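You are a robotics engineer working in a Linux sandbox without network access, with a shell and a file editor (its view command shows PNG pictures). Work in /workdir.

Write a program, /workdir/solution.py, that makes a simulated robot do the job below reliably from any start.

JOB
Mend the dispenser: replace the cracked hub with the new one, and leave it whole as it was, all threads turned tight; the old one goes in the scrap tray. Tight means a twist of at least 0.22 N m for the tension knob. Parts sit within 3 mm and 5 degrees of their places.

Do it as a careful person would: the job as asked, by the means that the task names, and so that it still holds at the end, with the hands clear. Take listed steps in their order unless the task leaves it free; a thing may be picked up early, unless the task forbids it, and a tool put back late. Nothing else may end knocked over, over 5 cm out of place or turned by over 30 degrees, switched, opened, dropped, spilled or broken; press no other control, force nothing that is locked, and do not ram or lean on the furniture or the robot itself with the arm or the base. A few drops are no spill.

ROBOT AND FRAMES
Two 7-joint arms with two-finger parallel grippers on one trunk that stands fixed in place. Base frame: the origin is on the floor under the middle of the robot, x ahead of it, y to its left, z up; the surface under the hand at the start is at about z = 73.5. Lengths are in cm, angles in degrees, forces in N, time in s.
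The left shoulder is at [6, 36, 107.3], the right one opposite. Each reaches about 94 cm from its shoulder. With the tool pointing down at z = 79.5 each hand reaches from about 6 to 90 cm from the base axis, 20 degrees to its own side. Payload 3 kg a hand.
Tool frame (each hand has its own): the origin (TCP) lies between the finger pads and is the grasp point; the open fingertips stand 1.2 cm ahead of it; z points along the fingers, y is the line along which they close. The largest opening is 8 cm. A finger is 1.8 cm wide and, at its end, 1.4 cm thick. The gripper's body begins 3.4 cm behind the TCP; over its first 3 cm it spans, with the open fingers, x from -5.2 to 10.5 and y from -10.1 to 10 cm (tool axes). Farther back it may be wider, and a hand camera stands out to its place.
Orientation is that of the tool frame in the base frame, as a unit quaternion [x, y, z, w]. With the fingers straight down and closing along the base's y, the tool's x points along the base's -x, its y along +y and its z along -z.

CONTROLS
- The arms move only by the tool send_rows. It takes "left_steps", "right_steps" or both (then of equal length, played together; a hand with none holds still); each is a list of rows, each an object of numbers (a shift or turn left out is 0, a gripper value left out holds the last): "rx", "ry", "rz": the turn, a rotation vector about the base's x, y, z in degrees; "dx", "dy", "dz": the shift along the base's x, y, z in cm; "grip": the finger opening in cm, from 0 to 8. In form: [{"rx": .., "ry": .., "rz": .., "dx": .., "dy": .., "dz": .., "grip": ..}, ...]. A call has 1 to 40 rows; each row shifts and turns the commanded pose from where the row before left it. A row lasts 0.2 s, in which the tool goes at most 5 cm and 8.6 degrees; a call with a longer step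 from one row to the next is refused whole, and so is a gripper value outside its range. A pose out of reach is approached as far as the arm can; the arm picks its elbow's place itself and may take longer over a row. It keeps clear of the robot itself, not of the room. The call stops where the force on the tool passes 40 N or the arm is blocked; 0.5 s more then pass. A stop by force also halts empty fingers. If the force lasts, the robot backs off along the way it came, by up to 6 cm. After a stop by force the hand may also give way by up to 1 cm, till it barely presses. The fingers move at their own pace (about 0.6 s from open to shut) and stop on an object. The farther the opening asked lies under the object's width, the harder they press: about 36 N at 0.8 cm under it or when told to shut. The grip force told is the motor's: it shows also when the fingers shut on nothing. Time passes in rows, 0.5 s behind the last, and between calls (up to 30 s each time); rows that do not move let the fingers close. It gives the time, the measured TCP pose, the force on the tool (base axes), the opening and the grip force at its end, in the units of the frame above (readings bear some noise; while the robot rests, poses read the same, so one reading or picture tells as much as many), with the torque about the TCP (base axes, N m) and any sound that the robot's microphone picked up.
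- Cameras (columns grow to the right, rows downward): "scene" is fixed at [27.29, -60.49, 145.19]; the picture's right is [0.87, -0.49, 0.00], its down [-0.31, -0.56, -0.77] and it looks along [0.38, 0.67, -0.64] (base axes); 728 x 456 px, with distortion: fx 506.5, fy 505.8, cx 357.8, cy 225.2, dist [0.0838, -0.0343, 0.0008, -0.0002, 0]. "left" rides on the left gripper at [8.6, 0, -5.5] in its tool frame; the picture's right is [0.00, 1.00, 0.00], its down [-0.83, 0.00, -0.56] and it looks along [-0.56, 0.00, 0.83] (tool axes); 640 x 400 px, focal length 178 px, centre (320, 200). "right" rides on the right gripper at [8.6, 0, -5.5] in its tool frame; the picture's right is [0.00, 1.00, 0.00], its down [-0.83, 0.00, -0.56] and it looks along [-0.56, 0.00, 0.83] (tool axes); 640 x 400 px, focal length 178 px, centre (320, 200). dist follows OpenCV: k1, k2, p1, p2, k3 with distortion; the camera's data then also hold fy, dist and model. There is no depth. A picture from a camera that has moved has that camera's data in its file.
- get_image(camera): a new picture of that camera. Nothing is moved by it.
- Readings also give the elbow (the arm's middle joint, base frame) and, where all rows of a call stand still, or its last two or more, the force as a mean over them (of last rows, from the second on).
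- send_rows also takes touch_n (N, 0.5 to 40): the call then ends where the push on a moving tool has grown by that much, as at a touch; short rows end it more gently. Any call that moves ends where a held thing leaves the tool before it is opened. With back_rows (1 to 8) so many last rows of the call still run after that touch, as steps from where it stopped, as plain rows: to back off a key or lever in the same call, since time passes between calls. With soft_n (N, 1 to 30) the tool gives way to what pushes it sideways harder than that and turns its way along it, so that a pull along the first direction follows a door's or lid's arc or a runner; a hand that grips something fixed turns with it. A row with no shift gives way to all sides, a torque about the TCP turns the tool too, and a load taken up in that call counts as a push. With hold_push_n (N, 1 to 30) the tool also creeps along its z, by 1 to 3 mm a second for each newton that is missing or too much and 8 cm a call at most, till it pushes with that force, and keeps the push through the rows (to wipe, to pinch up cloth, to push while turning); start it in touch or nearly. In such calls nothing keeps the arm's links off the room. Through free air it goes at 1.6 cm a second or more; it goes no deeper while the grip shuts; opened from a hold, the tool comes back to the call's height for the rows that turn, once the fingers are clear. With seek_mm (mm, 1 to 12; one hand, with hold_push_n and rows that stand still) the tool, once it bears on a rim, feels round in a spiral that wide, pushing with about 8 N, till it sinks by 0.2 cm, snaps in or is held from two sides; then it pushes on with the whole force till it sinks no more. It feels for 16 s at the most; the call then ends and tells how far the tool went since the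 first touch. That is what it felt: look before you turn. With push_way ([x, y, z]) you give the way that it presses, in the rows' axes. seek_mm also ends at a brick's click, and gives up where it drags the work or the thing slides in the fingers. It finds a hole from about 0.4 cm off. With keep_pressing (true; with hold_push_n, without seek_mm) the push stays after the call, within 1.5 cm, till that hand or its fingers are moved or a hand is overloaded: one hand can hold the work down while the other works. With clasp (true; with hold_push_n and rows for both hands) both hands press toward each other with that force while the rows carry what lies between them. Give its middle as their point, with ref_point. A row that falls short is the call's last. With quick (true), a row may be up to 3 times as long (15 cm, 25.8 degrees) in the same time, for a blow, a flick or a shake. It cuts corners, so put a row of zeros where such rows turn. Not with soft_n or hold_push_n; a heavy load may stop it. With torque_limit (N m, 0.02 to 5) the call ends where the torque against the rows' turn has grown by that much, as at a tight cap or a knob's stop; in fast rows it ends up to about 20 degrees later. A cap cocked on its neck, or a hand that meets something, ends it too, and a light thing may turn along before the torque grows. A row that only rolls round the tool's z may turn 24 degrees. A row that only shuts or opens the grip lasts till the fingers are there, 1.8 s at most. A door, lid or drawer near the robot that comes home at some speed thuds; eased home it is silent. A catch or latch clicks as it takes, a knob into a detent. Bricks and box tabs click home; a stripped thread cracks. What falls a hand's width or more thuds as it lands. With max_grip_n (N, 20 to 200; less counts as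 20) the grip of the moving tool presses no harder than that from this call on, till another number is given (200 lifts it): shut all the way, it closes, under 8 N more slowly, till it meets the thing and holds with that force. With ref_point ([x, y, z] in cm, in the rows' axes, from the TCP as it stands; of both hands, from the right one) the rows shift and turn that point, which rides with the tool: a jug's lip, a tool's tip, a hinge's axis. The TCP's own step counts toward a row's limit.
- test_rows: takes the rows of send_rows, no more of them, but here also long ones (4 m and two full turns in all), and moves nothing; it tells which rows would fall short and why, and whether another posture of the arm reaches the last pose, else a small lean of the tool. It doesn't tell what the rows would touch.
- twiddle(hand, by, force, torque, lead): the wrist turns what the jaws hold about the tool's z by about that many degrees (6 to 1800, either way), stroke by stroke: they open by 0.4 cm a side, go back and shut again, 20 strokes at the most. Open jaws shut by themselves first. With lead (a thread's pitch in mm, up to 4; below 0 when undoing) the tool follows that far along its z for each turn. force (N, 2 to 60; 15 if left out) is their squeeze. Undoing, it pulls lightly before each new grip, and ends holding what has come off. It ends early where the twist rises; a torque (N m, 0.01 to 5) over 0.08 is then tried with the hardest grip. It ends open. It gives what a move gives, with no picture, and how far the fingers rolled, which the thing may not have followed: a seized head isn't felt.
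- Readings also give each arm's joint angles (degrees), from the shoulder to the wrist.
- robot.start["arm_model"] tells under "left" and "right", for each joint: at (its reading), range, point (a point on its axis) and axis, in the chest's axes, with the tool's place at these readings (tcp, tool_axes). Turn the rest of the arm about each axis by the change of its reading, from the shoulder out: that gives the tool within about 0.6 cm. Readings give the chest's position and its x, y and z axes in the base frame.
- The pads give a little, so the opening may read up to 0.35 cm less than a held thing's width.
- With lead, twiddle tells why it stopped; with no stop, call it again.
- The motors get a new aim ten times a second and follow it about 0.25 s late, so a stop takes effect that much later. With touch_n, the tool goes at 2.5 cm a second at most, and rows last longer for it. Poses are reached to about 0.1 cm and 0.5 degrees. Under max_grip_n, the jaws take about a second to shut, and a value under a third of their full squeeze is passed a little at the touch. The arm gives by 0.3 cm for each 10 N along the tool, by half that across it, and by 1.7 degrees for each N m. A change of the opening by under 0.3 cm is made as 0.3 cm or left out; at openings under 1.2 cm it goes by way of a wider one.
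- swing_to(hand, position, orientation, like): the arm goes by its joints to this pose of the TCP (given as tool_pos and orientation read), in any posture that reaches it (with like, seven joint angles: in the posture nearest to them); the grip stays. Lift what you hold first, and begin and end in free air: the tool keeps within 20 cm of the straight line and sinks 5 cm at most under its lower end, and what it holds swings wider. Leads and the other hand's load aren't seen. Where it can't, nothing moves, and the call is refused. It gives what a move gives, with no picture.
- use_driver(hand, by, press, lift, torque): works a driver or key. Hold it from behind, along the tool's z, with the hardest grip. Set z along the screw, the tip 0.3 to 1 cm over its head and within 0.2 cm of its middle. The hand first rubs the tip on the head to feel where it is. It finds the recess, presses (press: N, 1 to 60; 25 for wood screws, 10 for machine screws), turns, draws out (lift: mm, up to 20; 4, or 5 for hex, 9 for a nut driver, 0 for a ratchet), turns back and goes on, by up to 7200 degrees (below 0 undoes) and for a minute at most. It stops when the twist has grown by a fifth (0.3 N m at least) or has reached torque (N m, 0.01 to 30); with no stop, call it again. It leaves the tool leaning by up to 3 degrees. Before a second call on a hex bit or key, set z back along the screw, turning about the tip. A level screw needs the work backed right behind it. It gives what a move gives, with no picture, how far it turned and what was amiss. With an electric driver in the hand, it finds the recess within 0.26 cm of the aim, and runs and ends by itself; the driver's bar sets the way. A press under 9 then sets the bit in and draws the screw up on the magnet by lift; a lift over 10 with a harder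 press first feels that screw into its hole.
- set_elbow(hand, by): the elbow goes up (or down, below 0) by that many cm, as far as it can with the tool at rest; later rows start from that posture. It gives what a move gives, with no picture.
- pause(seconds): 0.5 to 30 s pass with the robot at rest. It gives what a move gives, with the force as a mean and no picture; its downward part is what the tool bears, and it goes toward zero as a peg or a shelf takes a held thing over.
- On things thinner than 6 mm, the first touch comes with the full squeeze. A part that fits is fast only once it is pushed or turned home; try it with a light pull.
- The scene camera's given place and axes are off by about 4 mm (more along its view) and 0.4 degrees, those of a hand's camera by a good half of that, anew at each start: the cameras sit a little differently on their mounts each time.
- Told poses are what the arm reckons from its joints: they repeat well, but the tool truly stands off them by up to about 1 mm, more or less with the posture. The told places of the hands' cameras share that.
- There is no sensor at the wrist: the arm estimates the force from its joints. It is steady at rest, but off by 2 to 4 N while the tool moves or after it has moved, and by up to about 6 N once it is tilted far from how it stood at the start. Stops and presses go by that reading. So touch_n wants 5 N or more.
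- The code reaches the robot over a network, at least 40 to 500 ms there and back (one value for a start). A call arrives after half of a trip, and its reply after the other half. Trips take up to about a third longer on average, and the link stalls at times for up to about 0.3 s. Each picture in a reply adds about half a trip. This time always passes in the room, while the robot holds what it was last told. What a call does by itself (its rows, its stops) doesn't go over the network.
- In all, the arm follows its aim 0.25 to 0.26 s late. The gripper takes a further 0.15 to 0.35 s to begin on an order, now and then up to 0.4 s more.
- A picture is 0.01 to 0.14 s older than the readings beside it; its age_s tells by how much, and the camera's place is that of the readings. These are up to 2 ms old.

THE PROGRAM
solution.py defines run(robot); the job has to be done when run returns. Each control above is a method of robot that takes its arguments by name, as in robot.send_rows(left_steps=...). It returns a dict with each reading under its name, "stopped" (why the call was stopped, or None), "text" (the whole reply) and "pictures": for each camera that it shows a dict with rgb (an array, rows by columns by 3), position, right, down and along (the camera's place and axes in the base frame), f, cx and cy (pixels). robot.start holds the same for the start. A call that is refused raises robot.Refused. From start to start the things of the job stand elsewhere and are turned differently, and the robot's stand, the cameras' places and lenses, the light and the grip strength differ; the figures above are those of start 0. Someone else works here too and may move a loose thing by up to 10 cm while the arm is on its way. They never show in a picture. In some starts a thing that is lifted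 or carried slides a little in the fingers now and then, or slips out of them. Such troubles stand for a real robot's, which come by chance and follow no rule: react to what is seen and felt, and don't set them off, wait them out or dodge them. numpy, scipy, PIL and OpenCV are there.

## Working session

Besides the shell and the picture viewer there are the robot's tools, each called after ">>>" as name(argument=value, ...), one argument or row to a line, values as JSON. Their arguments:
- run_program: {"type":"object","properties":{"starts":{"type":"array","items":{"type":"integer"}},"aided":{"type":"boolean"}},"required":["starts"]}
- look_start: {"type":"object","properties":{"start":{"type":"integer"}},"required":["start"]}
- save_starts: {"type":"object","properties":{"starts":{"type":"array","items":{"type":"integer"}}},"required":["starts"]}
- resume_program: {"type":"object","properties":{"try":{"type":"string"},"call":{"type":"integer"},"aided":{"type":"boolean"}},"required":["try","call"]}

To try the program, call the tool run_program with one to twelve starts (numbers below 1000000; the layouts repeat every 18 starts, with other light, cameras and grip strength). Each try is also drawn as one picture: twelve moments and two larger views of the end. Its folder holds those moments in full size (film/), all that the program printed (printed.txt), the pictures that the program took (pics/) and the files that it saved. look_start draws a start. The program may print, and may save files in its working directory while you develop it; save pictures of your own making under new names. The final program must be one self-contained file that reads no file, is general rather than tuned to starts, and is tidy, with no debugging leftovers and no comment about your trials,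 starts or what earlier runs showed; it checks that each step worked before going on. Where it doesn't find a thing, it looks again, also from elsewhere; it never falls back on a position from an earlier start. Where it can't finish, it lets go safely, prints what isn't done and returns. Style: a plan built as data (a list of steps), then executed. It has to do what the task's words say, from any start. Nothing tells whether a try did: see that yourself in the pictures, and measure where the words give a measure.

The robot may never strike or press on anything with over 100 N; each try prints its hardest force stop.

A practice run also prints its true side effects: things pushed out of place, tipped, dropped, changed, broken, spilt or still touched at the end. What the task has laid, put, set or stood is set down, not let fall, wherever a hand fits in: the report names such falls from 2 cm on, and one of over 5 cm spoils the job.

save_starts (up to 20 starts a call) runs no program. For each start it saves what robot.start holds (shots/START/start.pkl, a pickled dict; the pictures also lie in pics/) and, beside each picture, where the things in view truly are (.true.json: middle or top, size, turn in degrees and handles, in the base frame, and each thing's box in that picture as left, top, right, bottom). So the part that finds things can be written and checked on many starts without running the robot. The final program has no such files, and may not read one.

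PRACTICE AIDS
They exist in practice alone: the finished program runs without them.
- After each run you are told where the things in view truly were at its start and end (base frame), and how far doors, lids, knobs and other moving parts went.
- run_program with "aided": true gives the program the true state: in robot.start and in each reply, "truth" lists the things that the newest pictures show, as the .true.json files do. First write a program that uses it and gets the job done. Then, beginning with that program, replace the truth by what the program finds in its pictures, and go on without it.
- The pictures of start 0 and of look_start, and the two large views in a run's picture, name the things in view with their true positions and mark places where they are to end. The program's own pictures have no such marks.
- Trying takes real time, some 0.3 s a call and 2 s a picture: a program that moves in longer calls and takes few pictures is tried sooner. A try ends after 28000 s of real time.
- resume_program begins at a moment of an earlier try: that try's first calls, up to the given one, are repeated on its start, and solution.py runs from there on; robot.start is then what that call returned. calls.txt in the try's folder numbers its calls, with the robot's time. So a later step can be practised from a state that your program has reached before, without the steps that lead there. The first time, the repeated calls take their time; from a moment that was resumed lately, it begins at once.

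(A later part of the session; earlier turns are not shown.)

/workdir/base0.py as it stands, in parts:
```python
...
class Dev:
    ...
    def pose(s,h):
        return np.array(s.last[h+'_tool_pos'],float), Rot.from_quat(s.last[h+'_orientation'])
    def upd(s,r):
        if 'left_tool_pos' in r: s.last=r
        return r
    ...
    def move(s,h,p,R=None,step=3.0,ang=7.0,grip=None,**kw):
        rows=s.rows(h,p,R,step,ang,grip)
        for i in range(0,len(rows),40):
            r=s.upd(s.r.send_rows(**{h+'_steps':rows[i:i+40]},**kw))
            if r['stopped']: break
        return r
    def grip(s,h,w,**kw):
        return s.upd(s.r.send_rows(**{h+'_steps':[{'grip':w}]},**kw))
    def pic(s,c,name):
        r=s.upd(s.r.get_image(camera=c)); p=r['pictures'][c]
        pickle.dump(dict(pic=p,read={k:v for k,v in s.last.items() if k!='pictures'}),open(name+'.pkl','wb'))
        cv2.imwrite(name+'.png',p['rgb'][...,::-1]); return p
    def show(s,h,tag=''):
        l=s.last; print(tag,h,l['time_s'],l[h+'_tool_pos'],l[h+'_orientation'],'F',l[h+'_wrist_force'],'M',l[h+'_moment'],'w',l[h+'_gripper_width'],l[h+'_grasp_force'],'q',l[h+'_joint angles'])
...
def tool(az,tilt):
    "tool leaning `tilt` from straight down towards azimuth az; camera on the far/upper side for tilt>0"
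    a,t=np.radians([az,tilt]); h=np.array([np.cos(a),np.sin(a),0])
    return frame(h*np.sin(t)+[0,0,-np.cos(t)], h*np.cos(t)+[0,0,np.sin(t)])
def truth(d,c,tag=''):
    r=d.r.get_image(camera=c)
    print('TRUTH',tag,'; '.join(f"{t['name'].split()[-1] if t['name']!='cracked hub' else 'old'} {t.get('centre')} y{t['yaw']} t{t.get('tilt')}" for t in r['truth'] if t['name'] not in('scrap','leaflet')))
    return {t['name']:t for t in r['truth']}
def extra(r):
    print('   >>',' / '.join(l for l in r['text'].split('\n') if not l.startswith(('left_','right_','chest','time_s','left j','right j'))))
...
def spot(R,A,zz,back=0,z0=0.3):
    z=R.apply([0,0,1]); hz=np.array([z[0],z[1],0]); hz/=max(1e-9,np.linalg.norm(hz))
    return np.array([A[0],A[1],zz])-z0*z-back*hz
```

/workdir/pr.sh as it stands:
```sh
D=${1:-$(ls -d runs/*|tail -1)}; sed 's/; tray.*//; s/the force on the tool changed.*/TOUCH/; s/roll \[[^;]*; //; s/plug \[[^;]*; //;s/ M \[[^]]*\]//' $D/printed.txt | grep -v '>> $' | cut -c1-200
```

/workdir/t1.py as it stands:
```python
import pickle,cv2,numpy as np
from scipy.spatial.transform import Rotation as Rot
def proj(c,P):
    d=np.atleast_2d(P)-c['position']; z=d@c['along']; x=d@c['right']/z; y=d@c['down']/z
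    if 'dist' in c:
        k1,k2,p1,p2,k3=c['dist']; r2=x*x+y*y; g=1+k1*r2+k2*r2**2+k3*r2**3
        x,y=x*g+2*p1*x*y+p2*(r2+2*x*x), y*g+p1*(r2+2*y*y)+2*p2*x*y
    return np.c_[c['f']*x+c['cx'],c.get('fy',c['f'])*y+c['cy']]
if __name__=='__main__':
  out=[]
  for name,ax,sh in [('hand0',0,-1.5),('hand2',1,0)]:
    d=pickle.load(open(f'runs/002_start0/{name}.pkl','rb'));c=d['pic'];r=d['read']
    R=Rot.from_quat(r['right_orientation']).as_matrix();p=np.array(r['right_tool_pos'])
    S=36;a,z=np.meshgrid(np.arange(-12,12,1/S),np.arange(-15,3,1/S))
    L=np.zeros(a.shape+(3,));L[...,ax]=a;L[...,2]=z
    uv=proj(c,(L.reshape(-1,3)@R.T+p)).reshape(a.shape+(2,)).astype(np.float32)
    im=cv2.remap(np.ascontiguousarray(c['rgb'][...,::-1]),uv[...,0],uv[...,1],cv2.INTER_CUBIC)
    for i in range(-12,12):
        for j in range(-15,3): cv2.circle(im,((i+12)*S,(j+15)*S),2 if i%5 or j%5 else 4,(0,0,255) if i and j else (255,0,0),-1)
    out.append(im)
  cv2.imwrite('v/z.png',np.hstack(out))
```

View /workdir/v/z.png

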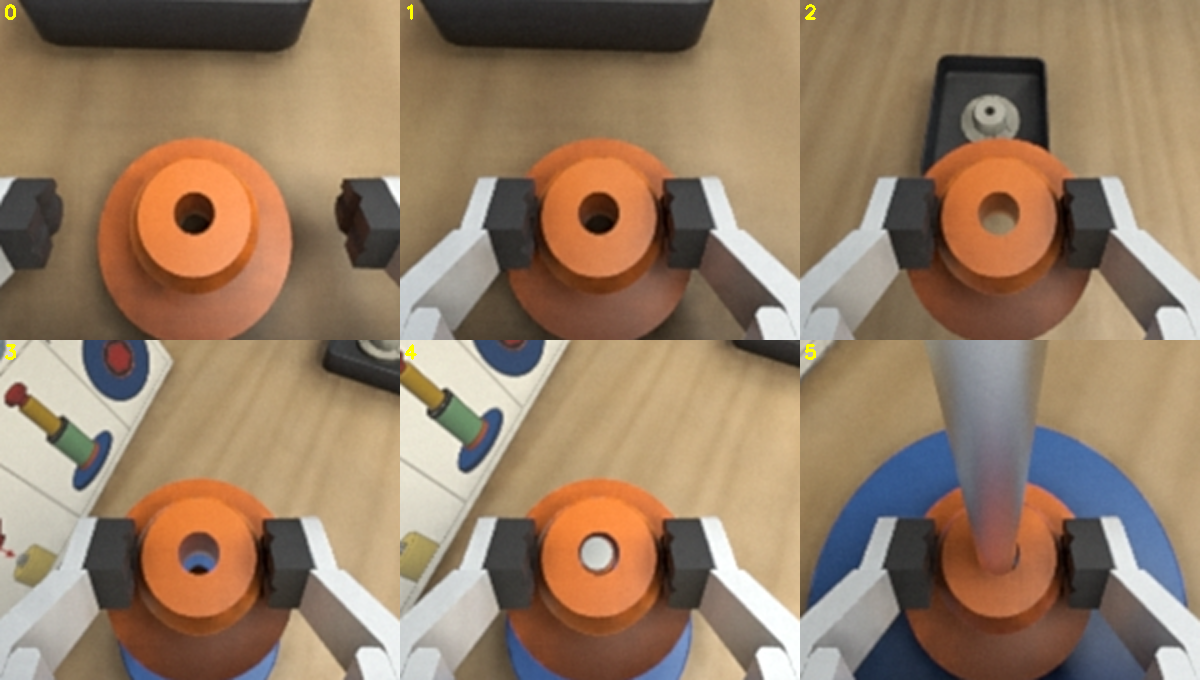

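```bash
cd /workdir; tail -2 runs/007_start0/calls.txt
cat base0.py - > solution.py <<'E'
def run(robot):
    d=Dev(robot); h='left'; A=[68.9,11]; B=[66.4,32.5]
    d.move(h,d.pose(h)[0]+up*12,grip=8)
    R=tool(-65,78)
    d.move(h,spot(R,B,103,7),R)
    rng=np.random.default_rng(0); out=[]
    for k in range(10):
        v=rng.normal(size=3)*0.6
        d.upd(robot.send_rows(left_steps=[dict(dx=v[0],dy=v[1],dz=v[2])])); d.upd(robot.send_rows(left_steps=[dict(dx=-v[0],dy=-v[1],dz=-v[2])]))
        out.append(d.pose(h)[0])
    print(np.round(np.array(out)-spot(R,B,103,7),2).T)
    d.move(h,spot(R,B,80,7),R); d.pic(h,'p0'); d.move(h,spot(R,B,80),R,step=1); d.grip(h,0); d.show(h); d.pic(h,'p1')
    d.move(h,d.pose(h)[0]+up*21); d.move(h,spot(R,A,101),R); d.pic(h,'p2'); truth(d,h)
    extra(d.move(h,spot(R,A,94),R,step=0.5,touch_n=7)); d.show(h); d.pic(h,'p3'); truth(d,h)
    extra(d.move(h,spot(R,A,89),R,step=0.3,touch_n=7)); d.show(h); d.pic(h,'p4'); truth(d,h)
    extra(d.move(h,spot(R,A,81),R,step=0.4,touch_n=7)); d.show(h); d.pic(h,'p5'); truth(d,h)
    d.grip(h,8); d.move(h,spot(R,A,83,6),R); d.move(h,spot(R,A,104,6),R); truth(d,h)
    R=tool(180,0); G=[49.9,15]
    d.move(h,spot(tool(-120,0),A,105),tool(-120,0)); d.move(h,[49.9,15,100],R); d.move(h,[49.9,15,79.8],R); d.grip(h,0); d.show(h)
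    d.move(h,[49.9,15,101],R); d.move(h,[68.9,11,101],R); d.move(h,[68.9,11,100],R); d.show(h); d.pic(h,'p6')
    extra(d.move(h,[68.9,11,90],R,step=0.4,touch_n=7)); d.show(h); truth(d,h)
    d.grip(h,7); d.move(h,[68.9,11,101],R); d.move(h,[50,30,101],R); d.move(h,[50,30,75.75],R); d.grip(h,0); d.show(h)
    d.move(h,[50,30,98],R); d.move(h,[68.9,11,98],R); d.move(h,[68.9,11,96.5],R); d.show(h); truth(d,h)
    extra(d.move(h,[68.9,11,94],R,step=0.15,touch_n=6)); d.show(h); truth(d,h); d.pic(h,'p7')
    for k in range(4):
        r=d.upd(robot.twiddle(hand=h,by=[360,1200,600,300][k],force=30,torque=0.33,lead=1.5)); extra(r); d.show(h); truth(d,h)
        if r['stopped']: break
E
```

```text
177 436.0 s send_rows
178 436.2 s get_image
```

>>> resume_program(
  try="007_start0",
  call=177,
  aided=true,
)

```text
start 0: the program ran to its end; ended at 663 s after 72 calls; force stops 0; side effects: none; picture: runs/008_start0/film.png
truly, at the start (base frame, cm): dispenser foot middle [68.9, 11.0, 83.3], turned -103.0 degrees; hub middle [59.4, -11.6, 75.0], turned 144.0 degrees; green film roll middle [68.9, 11.0, 80.0], turned -103.0 degrees; black roll plug middle [68.9, 11.0, 83.3], turned -103.0 degrees; dispenser grip middle [68.9, 11.0, 88.5], turned -103.0 degrees; tension knob middle [68.9, 11.0, 93.6], turned -103.0 degrees; cracked hub middle [68.9, 11.0, 76.7], turned -103.0 degrees; scrap top [61.0, -26.0, 73.9], turned -90.0 degrees; scrap tray middle [61.0, -26.0, 75.2], turned -90.0 degrees
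truly, at the end (base frame, cm): dispenser foot middle [69.0, 11.1, 83.3], turned -107.0 degrees; hub middle [69.0, 11.2, 76.7], turned 162.0 degrees; green film roll middle [69.1, 11.2, 80.0], turned -106.0 degrees; black roll plug middle [69.0, 11.1, 83.3], turned -103.0 degrees; dispenser grip middle [69.0, 11.0, 88.5], turned -46.0 degrees; tension knob middle [69.0, 11.1, 93.6], turned -57.0 degrees; cracked hub middle [60.9, -26.1, 75.4], turned -131.0 degrees; scrap top [61.0, -26.0, 73.9], turned -90.0 degrees; leaflet middle [91.5, 9.1, 86.8], turned -86.0 degrees; scrap tray middle [61.0, -26.0, 75.2], turned -90.0 degrees
.2, 28.7, 11.2, 94.8, -6.7, 57.1, 25.4]
TRUTH  foot [68.9, 11.0, 83.3] y-103.0 t0; hub [68.9, 11.0, 76.7] y166.0 t0; roll [68.9, 11.1, 80.0] y-102.0 t0; plug [68.9, 11.0, 83.3] y-101.0 t0; grip [68.9, 11.0, 88.5] y-43.0 t0; knob [69.0, 11.1, 95.5] y-105.0 t0; old [60.9, -26.1, 75.4] y-131.0 t0; tray [61.0, -26.0, 75.2] y-90.0 t0
   >> stopped in row 10 (left hand): the force on the tool changed by as much as was asked; the commanded pose now lies on the row's line, as far along as the tool got
 left 524.7 [68.87, 10.94, 95.29] [0.002, 1.0, 0.002, 0.003] F [-4.5, -1.8, 2.1] M [0.08, -0.25, -0.09] w 4.08 35.8 q [12.4, 29.4, 11.1, 95.6, -6.9, 55.5, 25.7]
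TRUTH  foot [68.9, 11.0, 83.3] y-103.0 t0; hub [68.9, 11.1, 76.7] y166.0 t0; roll [68.9, 11.1, 80.0] y-102.0 t0; plug [68.9, 11.0, 83.3] y-99.0 t0; grip [68.9, 10.9, 88.5] y-42.0 t0; knob [68.9, 11.0, 94.4] y-105.0 t0; old [60.9, -26.1, 75.4] y-131.0 t0; tray [61.0, -26.0, 75.2] y-90.0 t0
   >> fingers rolled: 360.0 / strokes: 3
 left 545.1 [68.97, 11.02, 95.21] [1.0, -0.004, 0.003, 0.004] F [-2.1, -2.7, -1.9] M [0.3, -0.06, 0.04] w 6.18 0.1 q [-10.4, 35.2, 38.4, 95.0, -24.6, 58.0, -144.5]
TRUTH  foot [69.0, 11.1, 83.3] y-105.0 t0; hub [69.0, 11.2, 76.7] y164.0 t0; roll [69.1, 11.2, 80.0] y-104.0 t0; plug [69.0, 11.1, 83.3] y-101.0 t0; grip [69.0, 11.0, 88.5] y-44.0 t0; knob [69.0, 11.1, 94.2] y-105.0 t0; old [60.9, -26.1, 75.4] y-131.0 t0; tray [61.0, -26.0, 75.2] y-90.0 t0
   >> fingers rolled: 960.0 / strokes: 6
 left 612.4 [69.04, 11.08, 94.83] [0.866, -0.501, -0.001, 0.005] F [-1.2, -0.6, 3.3] M [0.11, 0.07, -0.03] w 6.21 0.0 q [-14.9, 38.6, 44.6, 93.9, -29.6, 60.3, -201.6]
TRUTH  foot [69.0, 11.1, 83.3] y-105.0 t0; hub [69.0, 11.2, 76.7] y164.0 t0; roll [69.1, 11.2, 80.0] y-104.0 t0; plug [69.0, 11.1, 83.3] y-101.0 t0; grip [69.0, 11.0, 88.5] y-44.0 t0; knob [69.0, 11.1, 93.8] y15.0 t0; old [60.9, -26.1, 75.4] y-131.0 t0; tray [61.0, -26.0, 75.2] y-90.0 t0
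   >> fingers rolled: 415.0 / strokes: 5 / stopped: the twist at the wrist rose to the torque asked for
 left 662.6 [69.04, 11.02, 94.63] [0.583, 0.813, -0.007, -0.003] F [0.9, -0.6, 1.2] M [-0.14, 0.29, -0.03] w 6.18 0.0 q [8.2, 31.0, 15.7, 94.7, -8.8, 56.1, -44.5]
TRUTH  foot [69.0, 11.1, 83.3] y-107.0 t0; hub [69.0, 11.2, 76.7] y162.0 t0; roll [69.1, 11.2, 80.0] y-106.0 t0; plug [69.0, 11.1, 83.3] y-103.0 t0; grip [69.0, 11.0, 88.5] y-46.0 t0; knob [69.0, 11.1, 93.6] y-57.0 t0; old [60.9, -26.1, 75.4] y-131.0 t0; tray [61.0, -26.0, 75.2] y-90.0 t0
```

```bash
cd /workdir; D=$(ls -d runs/*|tail -1); sed 's/; old.*//; s/the force on the tool changed.*/TOUCH/; s/hub \[[^;]*; //' $D/printed.txt | grep -v '>> $' | cut -c1-220
```

```text
[[-0.05 -0.07 -0.11 -0.04 -0.07 -0.05 -0.02  0.   -0.04 -0.08]
 [ 0.06  0.03  0.05  0.05  0.11  0.06  0.13  0.09  0.09  0.11]
 [-0.07 -0.07 -0.07 -0.05 -0.1  -0.01 -0.08 -0.03 -0.09 -0.04]]
 left 462.9 [66.22, 32.74, 80.06] [0.656, -0.417, 0.53, 0.339] F [-2.2, 1.4, -0.5] M [0.03, 0.03, 0.05] w 5.31 36.1 q [-21.0, 44.4, 7.8, 112.6, 91.8, 70.3, 23.6]
TRUTH  foot [68.9, 11.0, 83.3] y-103.0 t0; roll [68.8, 11.1, 98.3] y-102.0 t0; plug [68.8, 11.1, 101.6] y-100.0 t0; knob [50.0, 30.0, 74.8] y-105.0 t0
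 left 471.4 [68.72, 11.33, 94.05] [0.657, -0.415, 0.531, 0.338] F [-1.3, -0.3, 0.4] M [0.27, 0.23, 0.32] w 5.31 36.2 q [-6.4, 29.0, 19.2, 115.5, 108.9, 52.6, 31.5]
TRUTH  foot [68.9, 11.0, 83.3] y-103.0 t0; roll [68.8, 11.1, 91.3] y-102.0 t0; plug [68.8, 11.1, 94.6] y-100.0 t0; knob [50.0, 30.0, 74.8] y-105.0 t0
 left 475.9 [68.82, 11.29, 89.19] [0.655, -0.422, 0.529, 0.338] F [-1.3, -2.4, 1.1] M [0.39, 0.04, 0.37] w 5.31 35.9 q [-5.9, 35.4, 18.4, 113.1, 109.1, 53.4, 26.9]
TRUTH  foot [68.9, 11.0, 83.3] y-103.0 t0; roll [68.9, 11.1, 86.4] y-102.0 t1; plug [68.9, 11.0, 89.7] y-101.0 t1; knob [50.0, 30.0, 74.8] y-105.0 t0
   >> stopped in row 19 (left hand): TOUCH
 left 480.7 [68.82, 11.3, 82.78] [0.654, -0.418, 0.531, 0.34] F [-2.7, 0.3, 1.5] M [0.18, 0.06, 0.17] w 5.31 36.1 q [-5.5, 44.3, 17.5, 109.1, 110.2, 54.9, 21.5]
TRUTH  foot [68.9, 11.0, 83.3] y-103.0 t0; roll [68.9, 11.1, 80.0] y-102.0 t0; plug [68.9, 11.0, 83.3] y-101.0 t0; knob [50.0, 30.0, 74.8] y-105.0 t0
TRUTH  foot [68.9, 11.0, 83.3] y-103.0 t0; roll [68.9, 11.1, 80.0] y-102.0 t0; plug [68.9, 11.0, 83.3] y-101.0 t0; knob [50.0, 30.0, 74.8] y-105.0 t0
 left 495.7 [49.89, 14.97, 79.8] [0.002, 1.0, -0.001, -0.001] F [-0.6, -1.8, 2.2] M [0.19, 0.0, -0.07] w 3.33 35.7 q [14.1, 21.5, 9.9, 138.8, -10.0, 20.3, 32.6]
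 left 500.8 [68.84, 10.93, 99.95] [0.003, 1.0, 0.004, 0.0] F [-2.6, -0.1, -0.2] M [-0.06, -0.14, 0.0] w 3.33 35.7 q [11.9, 26.6, 11.8, 92.8, -6.4, 61.4, 25.3]
   >> stopped in row 24 (left hand): TOUCH
 left 506.5 [68.86, 10.94, 91.11] [0.003, 1.0, -0.002, 0.0] F [-3.1, -0.9, 1.9] M [0.09, -0.15, -0.04] w 3.33 35.3 q [12.3, 32.8, 10.9, 96.7, -7.3, 51.1, 25.8]
TRUTH  foot [68.9, 11.0, 83.3] y-103.0 t0; roll [68.9, 11.1, 80.0] y-102.0 t0; plug [68.9, 11.0, 83.3] y-101.0 t0; grip [68.9, 11.0, 88.6] y-43.0 t0; knob [50.0, 30.0, 74.8] y-105.0 t0
 left 516.4 [49.99, 30.01, 75.75] [0.003, 1.0, 0.0, -0.002] F [-2.3, -1.8, 0.7] M [0.13, -0.3, 0.01] w 4.08 35.4 q [4.0, 24.3, 2.6, 145.1, -5.7, 10.9, 11.7]
 left 521.9 [68.94, 11.0, 96.44] [0.002, 1.0, 0.002, 0.001] F [-1.9, -1.9, 1.7] M [0.11, 0.03, -0.09] w 4.08 36.5 q [12.2, 28.7, 11.2, 94.8, -6.7, 57.1, 25.4]
TRUTH  foot [68.9, 11.0, 83.3] y-103.0 t0; roll [68.9, 11.1, 80.0] y-102.0 t0; plug [68.9, 11.0, 83.3] y-101.0 t0; grip [68.9, 11.0, 88.5] y-43.0 t0; knob [69.0, 11.1, 95.5] y-105.0 t0
   >> stopped in row 10 (left hand): TOUCH
 left 524.7 [68.87, 10.94, 95.29] [0.002, 1.0, 0.002, 0.003] F [-4.5, -1.8, 2.1] M [0.08, -0.25, -0.09] w 4.08 35.8 q [12.4, 29.4, 11.1, 95.6, -6.9, 55.5, 25.7]
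TRUTH  foot [68.9, 11.0, 83.3] y-103.0 t0; roll [68.9, 11.1, 80.0] y-102.0 t0; plug [68.9, 11.0, 83.3] y-99.0 t0; grip [68.9, 10.9, 88.5] y-42.0 t0; knob [68.9, 11.0, 94.4] y-105.0 t0
   >> fingers rolled: 360.0 / strokes: 3
 left 545.1 [68.97, 11.02, 95.21] [1.0, -0.004, 0.003, 0.004] F [-2.1, -2.7, -1.9] M [0.3, -0.06, 0.04] w 6.18 0.1 q [-10.4, 35.2, 38.4, 95.0, -24.6, 58.0, -144.5]
TRUTH  foot [69.0, 11.1, 83.3] y-105.0 t0; roll [69.1, 11.2, 80.0] y-104.0 t0; plug [69.0, 11.1, 83.3] y-101.0 t0; grip [69.0, 11.0, 88.5] y-44.0 t0; knob [69.0, 11.1, 94.2] y-105.0 t0
   >> fingers rolled: 960.0 / strokes: 6
 left 612.4 [69.04, 11.08, 94.83] [0.866, -0.501, -0.001, 0.005] F [-1.2, -0.6, 3.3] M [0.11, 0.07, -0.03] w 6.21 0.0 q [-14.9, 38.6, 44.6, 93.9, -29.6, 60.3, -201.6]
TRUTH  foot [69.0, 11.1, 83.3] y-105.0 t0; roll [69.1, 11.2, 80.0] y-104.0 t0; plug [69.0, 11.1, 83.3] y-101.0 t0; grip [69.0, 11.0, 88.5] y-44.0 t0; knob [69.0, 11.1, 93.8] y15.0 t0
   >> fingers rolled: 415.0 / strokes: 5 / stopped: the twist at the wrist rose to the torque asked for
 left 662.6 [69.04, 11.02, 94.63] [0.583, 0.813, -0.007, -0.003] F [0.9, -0.6, 1.2] M [-0.14, 0.29, -0.03] w 6.18 0.0 q [8.2, 31.0, 15.7, 94.7, -8.8, 56.1, -44.5]
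TRUTH  foot [69.0, 11.1, 83.3] y-107.0 t0; roll [69.1, 11.2, 80.0] y-106.0 t0; plug [69.0, 11.1, 83.3] y-103.0 t0; grip [69.0, 11.0, 88.5] y-46.0 t0; knob [69.0, 11.1, 93.6] y-57.0 t0
```

```bash
cd /workdir; tail -2 runs/008_start0/calls.txt
cat base0.py - > solution.py <<'E'
def yaws(d):
    r=d.r.get_image(camera='left'); T={t['name']:t for t in r['truth']}
    return T['tension knob']['yaw'],T['dispenser foot']['yaw'],T['tension knob']['centre'][2]
def rep(d,tag,t=True):
    p,R=d.pose('left'); x=R.apply([1,0,0])
    print(tag,'yaw %.1f'%np.degrees(np.arctan2(x[1],x[0])),'Mz',d.last['left_moment'][2],'Fz',d.last['left_wrist_force'][2],'z',p[2],yaws(d) if t else '',(d.last['stopped'] or '')[:90], [l for l in d.last['text'].split('\n') if 'sound' in l or 'heard' in l])
def run(robot):
    d=Dev(robot); h='left'
    d.upd(robot.send_rows(left_steps=[{'rz':3}]*3)); rep(d,'free+',0)
    d.upd(robot.send_rows(left_steps=[{'rz':-3}]*3)); rep(d,'free-',0)
    d.grip(h,0); rep(d,'shut')
    for k in range(7):
        d.upd(robot.send_rows(left_steps=[{'rz':-1}]*3)); rep(d,'cw',k%2)
    for k in range(12):
        d.upd(robot.send_rows(left_steps=[{'rz':2}]*3)); rep(d,'ccw',k%3==2)
    for k in range(8):
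        d.upd(robot.send_rows(left_steps=[{'rz':-2}]*4)); rep(d,'cw',k%2)
    for k in range(8):
        d.upd(robot.send_rows(left_steps=[{'rz':-2}]*5,hold_push_n=25)); rep(d,'cw push',1)
E
```

```text
248 662.6 s twiddle
249 662.7 s get_image
```

>>> resume_program(
  try="008_start0",
  call=248,
  aided=true,
)

```text
start 0: the program ran to its end; ended at 719 s after 58 calls; force stops 0; side effects: fd knob is still touched; picture: runs/009_start0/film.png
truly, at the start (base frame, cm): dispenser foot middle [68.9, 11.0, 83.3], turned -103.0 degrees; hub middle [59.4, -11.6, 75.0], turned 144.0 degrees; green film roll middle [68.9, 11.0, 80.0], turned -103.0 degrees; black roll plug middle [68.9, 11.0, 83.3], turned -103.0 degrees; dispenser grip middle [68.9, 11.0, 88.5], turned -103.0 degrees; tension knob middle [68.9, 11.0, 93.6], turned -103.0 degrees; cracked hub middle [68.9, 11.0, 76.7], turned -103.0 degrees; scrap top [61.0, -26.0, 73.9], turned -90.0 degrees; scrap tray middle [61.0, -26.0, 75.2], turned -90.0 degrees
truly, at the end (base frame, cm): dispenser foot middle [70.3, 11.8, 83.3], turned -134.0 degrees; hub middle [70.3, 11.9, 76.7], turned 134.0 degrees; green film roll middle [70.3, 11.9, 80.0], turned -134.0 degrees; black roll plug middle [70.2, 11.8, 83.3], turned -131.0 degrees; dispenser grip middle [70.2, 11.7, 88.6], turned -74.0 degrees; tension knob middle [70.3, 11.7, 93.7], turned -101.0 degrees; cracked hub middle [60.9, -26.1, 75.4], turned -131.0 degrees; scrap top [61.0, -26.0, 73.9], turned -90.0 degrees; leaflet middle [91.5, 9.1, 86.8], turned -86.0 degrees; scrap tray middle [61.0, -26.0, 75.2], turned -90.0 degrees
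free+ yaw 117.9 Mz -0.09 Fz 2.4 z 94.58   []
free- yaw 108.6 Mz -0.07 Fz 0.8 z 94.61   []
shut yaw 108.7 Mz -0.05 Fz 0.6 z 94.6 (-57.0, -107.0, 93.6)  []
cw yaw 106.9 Mz 0.58 Fz 1.6 z 94.6   []
cw yaw 103.6 Mz 0.56 Fz 0.7 z 94.6 (-62.0, -109.0, 93.6)  []
cw yaw 100.7 Mz 0.62 Fz 0.2 z 94.6   []
cw yaw 97.1 Mz 0.12 Fz 0.7 z 94.56 (-68.0, -114.0, 93.6)  []
cw yaw 94.1 Mz 0.34 Fz 0.6 z 94.6   []
cw yaw 91.6 Mz 0.39 Fz -1.1 z 94.57 (-73.0, -119.0, 93.6)  []
cw yaw 88.5 Mz 0.24 Fz -0.1 z 94.57   []
ccw yaw 93.0 Mz -0.3 Fz -0.6 z 94.57   []
ccw yaw 99.1 Mz -0.55 Fz 0.6 z 94.57   []
ccw yaw 105.1 Mz -0.24 Fz -0.2 z 94.57 (-60.0, -118.0, 93.6)  []
ccw yaw 111.2 Mz -0.36 Fz 1.6 z 94.57   []
ccw yaw 117.3 Mz -0.2 Fz 0.8 z 94.57   []
ccw yaw 123.3 Mz -0.16 Fz 0.6 z 94.57 (-42.0, -118.0, 93.6)  []
ccw yaw 129.6 Mz -0.15 Fz 1.1 z 94.57   []
ccw yaw 135.8 Mz -0.03 Fz 2.1 z 94.58   []
ccw yaw 141.7 Mz -0.01 Fz 0.4 z 94.58 (-23.0, -118.0, 93.6)  []
ccw yaw 147.8 Mz -0.04 Fz 2.0 z 94.58   []
ccw yaw 153.7 Mz -0.07 Fz 2.4 z 94.58   []
ccw yaw 159.7 Mz -0.01 Fz 3.3 z 94.58 (-5.0, -118.0, 93.7)  []
cw yaw 151.8 Mz -0.01 Fz 0.8 z 94.58   []
cw yaw 143.6 Mz 0.02 Fz 1.0 z 94.58 (-21.0, -118.0, 93.6)  []
cw yaw 135.7 Mz 0.12 Fz -0.1 z 94.58   []
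cw yaw 127.8 Mz -0.04 Fz -0.7 z 94.57 (-37.0, -118.0, 93.6)  []
cw yaw 119.9 Mz 0.1 Fz 1.0 z 94.57   []
cw yaw 112.2 Mz 0.11 Fz 1.2 z 94.57 (-53.0, -118.0, 93.6)  []
cw yaw 104.3 Mz 0.1 Fz 0.8 z 94.57   []
cw yaw 96.3 Mz 0.52 Fz 2.0 z 94.56 (-69.0, -120.0, 93.6)  []
cw push yaw 87.1 Mz 0.7 Fz 25.0 z 94.54 (-76.0, -120.0, 93.6)  []
cw push yaw 77.3 Mz 0.65 Fz 24.8 z 94.46 (-82.0, -120.0, 93.6)  []
cw push yaw 67.7 Mz 0.98 Fz 24.8 z 94.32 (-84.0, -121.0, 93.6)  []
cw push yaw 57.1 Mz 0.64 Fz 23.8 z 94.28 (-84.0, -121.0, 93.6)  []
cw push yaw 47.0 Mz 0.49 Fz 25.1 z 94.26 (-88.0, -125.0, 93.6)  []
cw push yaw 37.3 Mz 0.82 Fz 24.5 z 94.27 (-94.0, -128.0, 93.6)  []
cw push yaw 27.5 Mz 0.71 Fz 23.5 z 94.15 (-97.0, -131.0, 93.6)  []
cw push yaw 16.4 Mz 0.26 Fz 24.4 z 94.0 (-101.0, -134.0, 93.7)  []
```

```bash
cd /workdir; D=$(ls -d runs/*|tail -1); head -22 $D/printed.txt
```

```text
free+ yaw 117.9 Mz -0.09 Fz 2.4 z 94.58   []
free- yaw 108.6 Mz -0.07 Fz 0.8 z 94.61   []
shut yaw 108.7 Mz -0.05 Fz 0.6 z 94.6 (-57.0, -107.0, 93.6)  []
cw yaw 106.9 Mz 0.58 Fz 1.6 z 94.6   []
cw yaw 103.6 Mz 0.56 Fz 0.7 z 94.6 (-62.0, -109.0, 93.6)  []
cw yaw 100.7 Mz 0.62 Fz 0.2 z 94.6   []
cw yaw 97.1 Mz 0.12 Fz 0.7 z 94.56 (-68.0, -114.0, 93.6)  []
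cw yaw 94.1 Mz 0.34 Fz 0.6 z 94.6   []
cw yaw 91.6 Mz 0.39 Fz -1.1 z 94.57 (-73.0, -119.0, 93.6)  []
cw yaw 88.5 Mz 0.24 Fz -0.1 z 94.57   []
ccw yaw 93.0 Mz -0.3 Fz -0.6 z 94.57   []
ccw yaw 99.1 Mz -0.55 Fz 0.6 z 94.57   []
ccw yaw 105.1 Mz -0.24 Fz -0.2 z 94.57 (-60.0, -118.0, 93.6)  []
ccw yaw 111.2 Mz -0.36 Fz 1.6 z 94.57   []
ccw yaw 117.3 Mz -0.2 Fz 0.8 z 94.57   []
ccw yaw 123.3 Mz -0.16 Fz 0.6 z 94.57 (-42.0, -118.0, 93.6)  []
ccw yaw 129.6 Mz -0.15 Fz 1.1 z 94.57   []
ccw yaw 135.8 Mz -0.03 Fz 2.1 z 94.58   []
ccw yaw 141.7 Mz -0.01 Fz 0.4 z 94.58 (-23.0, -118.0, 93.6)  []
ccw yaw 147.8 Mz -0.04 Fz 2.0 z 94.58   []
ccw yaw 153.7 Mz -0.07 Fz 2.4 z 94.58   []
ccw yaw 159.7 Mz -0.01 Fz 3.3 z 94.58 (-5.0, -118.0, 93.7)  []
```

>>> save_starts(
  starts=[18,19,20,21,22,23,24,25,26,27,28,29,30,31,32,33,34,35,36,37],
)

```text
shots/18: start.pkl, pics/000_scene.true.json, pics/000_right.true.json, pics/000_left.true.json
shots/19: start.pkl, pics/000_scene.true.json, pics/000_right.true.json, pics/000_left.true.json
shots/20: start.pkl, pics/000_scene.true.json, pics/000_right.true.json, pics/000_left.true.json
shots/21: start.pkl, pics/000_scene.true.json, pics/000_right.true.json, pics/000_left.true.json
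shots/22: start.pkl, pics/000_scene.true.json, pics/000_right.true.json, pics/000_left.true.json
shots/23: start.pkl, pics/000_scene.true.json, pics/000_right.true.json, pics/000_left.true.json
shots/24: start.pkl, pics/000_scene.true.json, pics/000_right.true.json, pics/000_left.true.json
shots/25: start.pkl, pics/000_scene.true.json, pics/000_right.true.json, pics/000_left.true.json
shots/26: start.pkl, pics/000_scene.true.json, pics/000_right.true.json, pics/000_left.true.json
shots/27: start.pkl, pics/000_scene.true.json, pics/000_right.true.json, pics/000_left.true.json
shots/28: start.pkl, pics/000_scene.true.json, pics/000_right.true.json, pics/000_left.true.json
shots/29: start.pkl, pics/000_scene.true.json, pics/000_right.true.json, pics/000_left.true.json
shots/30: start.pkl, pics/000_scene.true.json, pics/000_right.true.json, pics/000_left.true.json
shots/31: start.pkl, pics/000_scene.true.json, pics/000_right.true.json, pics/000_left.true.json
shots/32: start.pkl, pics/000_scene.true.json, pics/000_right.true.json, pics/000_left.true.json
shots/33: start.pkl, pics/000_scene.true.json, pics/000_right.true.json, pics/000_left.true.json
shots/34: start.pkl, pics/000_scene.true.json, pics/000_right.true.json, pics/000_left.true.json
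shots/35: start.pkl, pics/000_scene.true.json, pics/000_right.true.json, pics/000_left.true.json
shots/36: start.pkl, pics/000_scene.true.json, pics/000_right.true.json, pics/000_left.true.json
shots/37: start.pkl, pics/000_scene.true.json, pics/000_right.true.json, pics/000_left.true.json
```

>>> save_starts(
  starts=[38,39,40,41,42,43,44,45,46,47,48,49,50,51,52,53],
)

```text
shots/38: start.pkl, pics/000_scene.true.json, pics/000_right.true.json, pics/000_left.true.json
shots/39: start.pkl, pics/000_scene.true.json, pics/000_right.true.json, pics/000_left.true.json
shots/40: start.pkl, pics/000_scene.true.json, pics/000_right.true.json, pics/000_left.true.json
shots/41: start.pkl, pics/000_scene.true.json, pics/000_right.true.json, pics/000_left.true.json
shots/42: start.pkl, pics/000_scene.true.json, pics/000_right.true.json, pics/000_left.true.json
shots/43: start.pkl, pics/000_scene.true.json, pics/000_right.true.json, pics/000_left.true.json
shots/44: start.pkl, pics/000_scene.true.json, pics/000_right.true.json, pics/000_left.true.json
shots/45: start.pkl, pics/000_scene.true.json, pics/000_right.true.json, pics/000_left.true.json
shots/46: start.pkl, pics/000_scene.true.json, pics/000_right.true.json, pics/000_left.true.json
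shots/47: start.pkl, pics/000_scene.true.json, pics/000_right.true.json, pics/000_left.true.json
shots/48: start.pkl, pics/000_scene.true.json, pics/000_right.true.json, pics/000_left.true.json
shots/49: start.pkl, pics/000_scene.true.json, pics/000_right.true.json, pics/000_left.true.json
shots/50: start.pkl, pics/000_scene.true.json, pics/000_right.true.json, pics/000_left.true.json
shots/51: start.pkl, pics/000_scene.true.json, pics/000_right.true.json, pics/000_left.true.json
shots/52: start.pkl, pics/000_scene.true.json, pics/000_right.true.json, pics/000_left.true.json
shots/53: start.pkl, pics/000_scene.true.json, pics/000_right.true.json, pics/000_left.true.json
```

```bash
cd /workdir
cat > t3.py <<'E'
import pickle,json,cv2,numpy as np
from t1 import proj
from scipy.spatial.transform import Rotation as Rot
def load(s):
    st=pickle.load(open(f'shots/{s}/start.pkl','rb')); T={}
    for c in ['scene','right','left']:
        for t in json.load(open(f'shots/{s}/pics/000_{c}.true.json'))['things']: T[t['name']]=t
    return st,T
if __name__=='__main__':
  D={}
  for s in range(54):
    st,T=load(s); A=np.array(T['dispenser foot']['centre'][:2])
    if s<20 and s%3==0:
      for h in('left','right'):
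        c=st['pictures'][h];R=Rot.from_quat(st[h+'_orientation']).as_matrix()
        print(s,h,np.round(R.T@(c['position']-st[h+'_tool_pos']),2),np.round(R.T@c['along'],4),np.round(R.T@c['right'],4),c['f'])
    if 'leaflet' in T: print(s,'leaf',T['leaflet']['centre'],T['leaflet']['yaw'],A)
    for cn,c in st['pictures'].items():
        im=cv2.blur(c['rgb'],(3,3)).astype(float)
        def col(P):
            u,v=np.round(proj(c,P)[0]).astype(int)
            return im[v,u] if 0<=u<im.shape[1] and 0<=v<im.shape[0] else None
        to=c['position'][:2]-A; to/=np.linalg.norm(to)
        W=[col([x,y,73.5]) for x in range(40,80,4) for y in range(-30,50,4)]; W=np.median([w for w in W if w is not None],0)
        H=T['hub']['centre'] if 'hub' in T else [0,0,0]; Y=T['scrap']['top'] if 'scrap' in T else [0,0,0]
        th=c['position'][:2]-H[:2]; th/=np.linalg.norm(th)
        for n,P in dict(foot=[*(A+to*5),74.7],roll=[*(A+to*2.7),81],grip=[*(A+to*1.7),88],knob=[*A,95],hub=[*(H[:2]+th*2.2),74.5],tray=Y,plug=[*(A+to*2.6),84.7]).items():
            v=col(P)
            if v is not None:
                l=np.log(v+8)-np.log(W+8); D.setdefault((cn=='scene',n),[]).append([l[0]-l[1],l[2]-l[1],l.mean()])
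        l=np.log(W+8); D.setdefault((cn=='scene','wood'),[]).append([l[0]-l[1],l[2]-l[1],l.mean()])
  for k in sorted(D): print(k,len(D[k]),np.percentile(D[k],[4,15,50,85,96],axis=0).T.round(2).tolist())
E
python3 t3.py
```

```text
0 left [ 8.59 -0.03 -5.47] [-5.626e-01  6.000e-04  8.267e-01] [-0.001   1.     -0.0013] 177.5
0 right [ 8.53  0.   -5.49] [-5.636e-01  6.000e-04  8.261e-01] [ 0.e+00  1.e+00 -8.e-04] 177.5
2 leaf [88.7, 22.7, 86.8] -96.0 [63.7  6.6]
3 left [ 8.6  -0.03 -5.43] [-5.616e-01 -8.000e-04  8.274e-01] [-1.e-03  1.e+00  4.e-04] 177.5
3 right [ 8.51 -0.02 -5.49] [-0.562  -0.0012  0.8271] [-1.1e-03  1.0e+00  7.0e-04] 177.5
6 left [ 8.53 -0.04 -5.47] [-5.621e-01  3.000e-04  8.270e-01] [ 1.e-04  1.e+00 -3.e-04] 177.5
6 right [ 8.56  0.04 -5.48] [-5.625e-01 -5.000e-04  8.269e-01] [-1.6e-03  1.0e+00 -4.0e-04] 177.5
9 left [ 8.59 -0.03 -5.41] [-5.639e-01  1.000e-04  8.259e-01] [-1.e-04  1.e+00 -2.e-04] 177.5
9 right [ 8.55  0.05 -5.48] [-5.635e-01  5.000e-04  8.261e-01] [ 1.e-04  1.e+00 -7.e-04] 177.5
12 left [ 8.57 -0.03 -5.47] [-0.562   0.0014  0.8271] [ 9.e-04  1.e+00 -1.e-03] 177.5
12 right [ 8.54  0.02 -5.48] [-0.5628  0.0016  0.8266] [ 5.0e-04  1.0e+00 -1.6e-03] 177.5
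15 left [ 8.6   0.   -5.45] [-0.5617  0.0011  0.8273] [ 1.6e-03  1.0e+00 -2.0e-04] 177.5
15 right [ 8.55 -0.04 -5.47] [-5.631e-01  3.000e-04  8.265e-01] [1.2e-03 1.0e+00 5.0e-04] 177.5
17 leaf [90.2, 7.3, 86.8] -94.0 [58.5  6. ]
18 left [ 8.56  0.02 -5.46] [-5.630e-01 -2.000e-04  8.264e-01] [-9.e-04  1.e+00 -5.e-04] 177.5
18 right [ 8.57 -0.02 -5.46] [-5.630e-01 -6.000e-04  8.266e-01] [-8.e-04  1.e+00  2.e-04] 177.5
20 leaf [88.7, 22.7, 86.8] -96.0 [63.7  6.6]
28 leaf [89.1, 0.8, 86.8] -94.0 [60.4  8.1]
35 leaf [90.2, 7.3, 86.8] -94.0 [58.5  6. ]
53 leaf [90.2, 7.3, 86.8] -94.0 [58.5  6. ]
(False, 'foot') 108 [[-0.68, -0.66, -0.62, -0.56, -0.53], [0.67, 0.69, 0.72, 0.74, 0.75], [-0.43, -0.4, -0.35, -0.3, -0.24]]
(False, 'grip') 108 [[0.04, 0.05, 0.07, 0.08, 0.1], [-1.12, -1.09, -1.03, -0.96, -0.9], [-0.65, -0.59, -0.5, -0.37, -0.31]]
(False, 'hub') 108 [[0.4, 0.46, 0.5, 0.55, 0.58], [-0.87, -0.77, -0.63, -0.54, -0.44], [-0.65, -0.6, -0.47, -0.35, -0.27]]
(False, 'knob') 104 [[-0.16, 0.38, 0.82, 0.88, 0.92], [0.12, 0.14, 0.18, 0.24, 0.32], [-1.1, -0.53, -0.43, -0.32, -0.17]]
(False, 'plug') 108 [[-0.2, -0.16, -0.13, -0.1, -0.07], [0.11, 0.15, 0.22, 0.26, 0.28], [-1.24, -1.16, -1.05, -0.99, -0.89]]
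(False, 'roll') 108 [[-0.43, -0.41, -0.39, -0.37, -0.35], [-0.0, 0.01, 0.03, 0.06, 0.09], [-0.3, -0.27, -0.17, -0.06, -0.02]]
(False, 'tray') 108 [[-0.2, -0.19, -0.17, -0.16, -0.14], [0.26, 0.29, 0.32, 0.34, 0.35], [-0.94, -0.88, -0.81, -0.72, -0.57]]
(False, 'wood') 108 [[0.1, 0.16, 0.19, 0.22, 0.25], [-0.4, -0.38, -0.33, -0.29, -0.26], [4.78, 4.86, 4.97, 5.07, 5.17]]
(True, 'foot') 54 [[-0.68, -0.64, -0.6, -0.53, -0.37], [0.57, 0.67, 0.71, 0.74, 0.76], [-0.71, -0.49, -0.38, -0.3, -0.27]]
(True, 'grip') 54 [[0.05, 0.06, 0.07, 0.09, 0.13], [-1.15, -1.11, -1.01, -0.93, -0.88], [-0.75, -0.65, -0.55, -0.41, -0.36]]
(True, 'hub') 54 [[0.41, 0.46, 0.52, 0.59, 0.63], [-0.96, -0.85, -0.63, -0.53, -0.41], [-1.04, -0.87, -0.63, -0.43, -0.35]]
(True, 'knob') 54 [[0.32, 0.47, 0.76, 0.85, 0.9], [0.06, 0.13, 0.16, 0.2, 0.23], [-0.79, -0.52, -0.39, -0.27, -0.17]]
(True, 'plug') 54 [[-0.34, -0.25, -0.13, -0.06, 0.01], [-0.34, -0.03, 0.16, 0.24, 0.27], [-1.32, -1.22, -1.06, -0.79, -0.39]]
(True, 'roll') 54 [[-0.42, -0.4, -0.38, -0.34, -0.28], [-0.03, -0.0, 0.02, 0.06, 0.07], [-0.42, -0.33, -0.22, -0.08, -0.04]]
(True, 'tray') 54 [[-0.19, -0.18, -0.16, -0.13, 0.02], [0.14, 0.26, 0.31, 0.33, 0.34], [-0.89, -0.83, -0.78, -0.7, -0.6]]
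(True, 'wood') 54 [[0.09, 0.14, 0.2, 0.21, 0.24], [-0.4, -0.38, -0.33, -0.29, -0.24], [4.8, 4.88, 4.99, 5.09, 5.17]]
```

```bash
cd /workdir; cat > t4.py <<'E'
import pickle,glob,cv2,numpy as np
from scipy.spatial.transform import Rotation as Rot
from t1 import proj
L=[]
for f in sorted(glob.glob('runs/00[2-8]*/*.pkl')):
    d=pickle.load(open(f,'rb'));c=d['pic'];r=d['read']
    if 'dist' in c: continue
    R=Rot.from_quat(r['left_orientation']).as_matrix()
    L.append(np.r_[R.T@(c['position']-r['left_tool_pos']),R.T@c['along'],R.T@c['right']])
L=np.array(L);print(L.mean(0).round(4),L.std(0).round(4))
# profiles: rectify onto the vertical plane through the axis, facing the camera
def rect(f,A,z0,z1,w,S=60):
    d=pickle.load(open(f,'rb'));c=d['pic'] if 'pic' in d else d['pictures']['scene']
    to=c['position'][:2]-A;to/=np.linalg.norm(to);s=np.array([-to[1],to[0],0])
    a,z=np.meshgrid(np.arange(-w,w,1/S),np.arange(z1,z0,-1/S))
    P=np.array([*A,0])+a[...,None]*s+z[...,None]*np.array([0,0,1.])
    uv=proj(c,P.reshape(-1,3)).reshape(a.shape+(2,)).astype(np.float32)
    im=cv2.remap(np.ascontiguousarray(c['rgb'][...,::-1]),uv[...,0],uv[...,1],cv2.INTER_CUBIC)
    for i in range(-int(w)+1,int(w)):
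        for j in range(int(z1-z0)): cv2.circle(im,(int((i+w)*S),j*S),2,(255,0,255),-1)
    return im
cv2.imwrite('v/z.png',np.hstack([rect('runs/002_start0/a2.pkl',np.array([68.9,11]),90.3,96.3,3),rect('shots/2/start.pkl',np.array([63.7,6.6]),90.3,96.3,3),rect('shots/1/start.pkl',np.array([74.8,3.6]),71.5,77.5,4),rect('runs/005_start0/r4.pkl',np.array([68.9,11]),73.2,79.2,4)]))
E
python3 t4.py
```

```text
[ 8.5631e+00  1.6900e-02 -5.4483e+00 -5.6280e-01 -7.0000e-04  8.2660e-01
 -8.0000e-04  1.0000e+00  2.0000e-04] [0.0312 0.0344 0.0294 0.001  0.0012 0.0007 0.0009 0.     0.0013]
```

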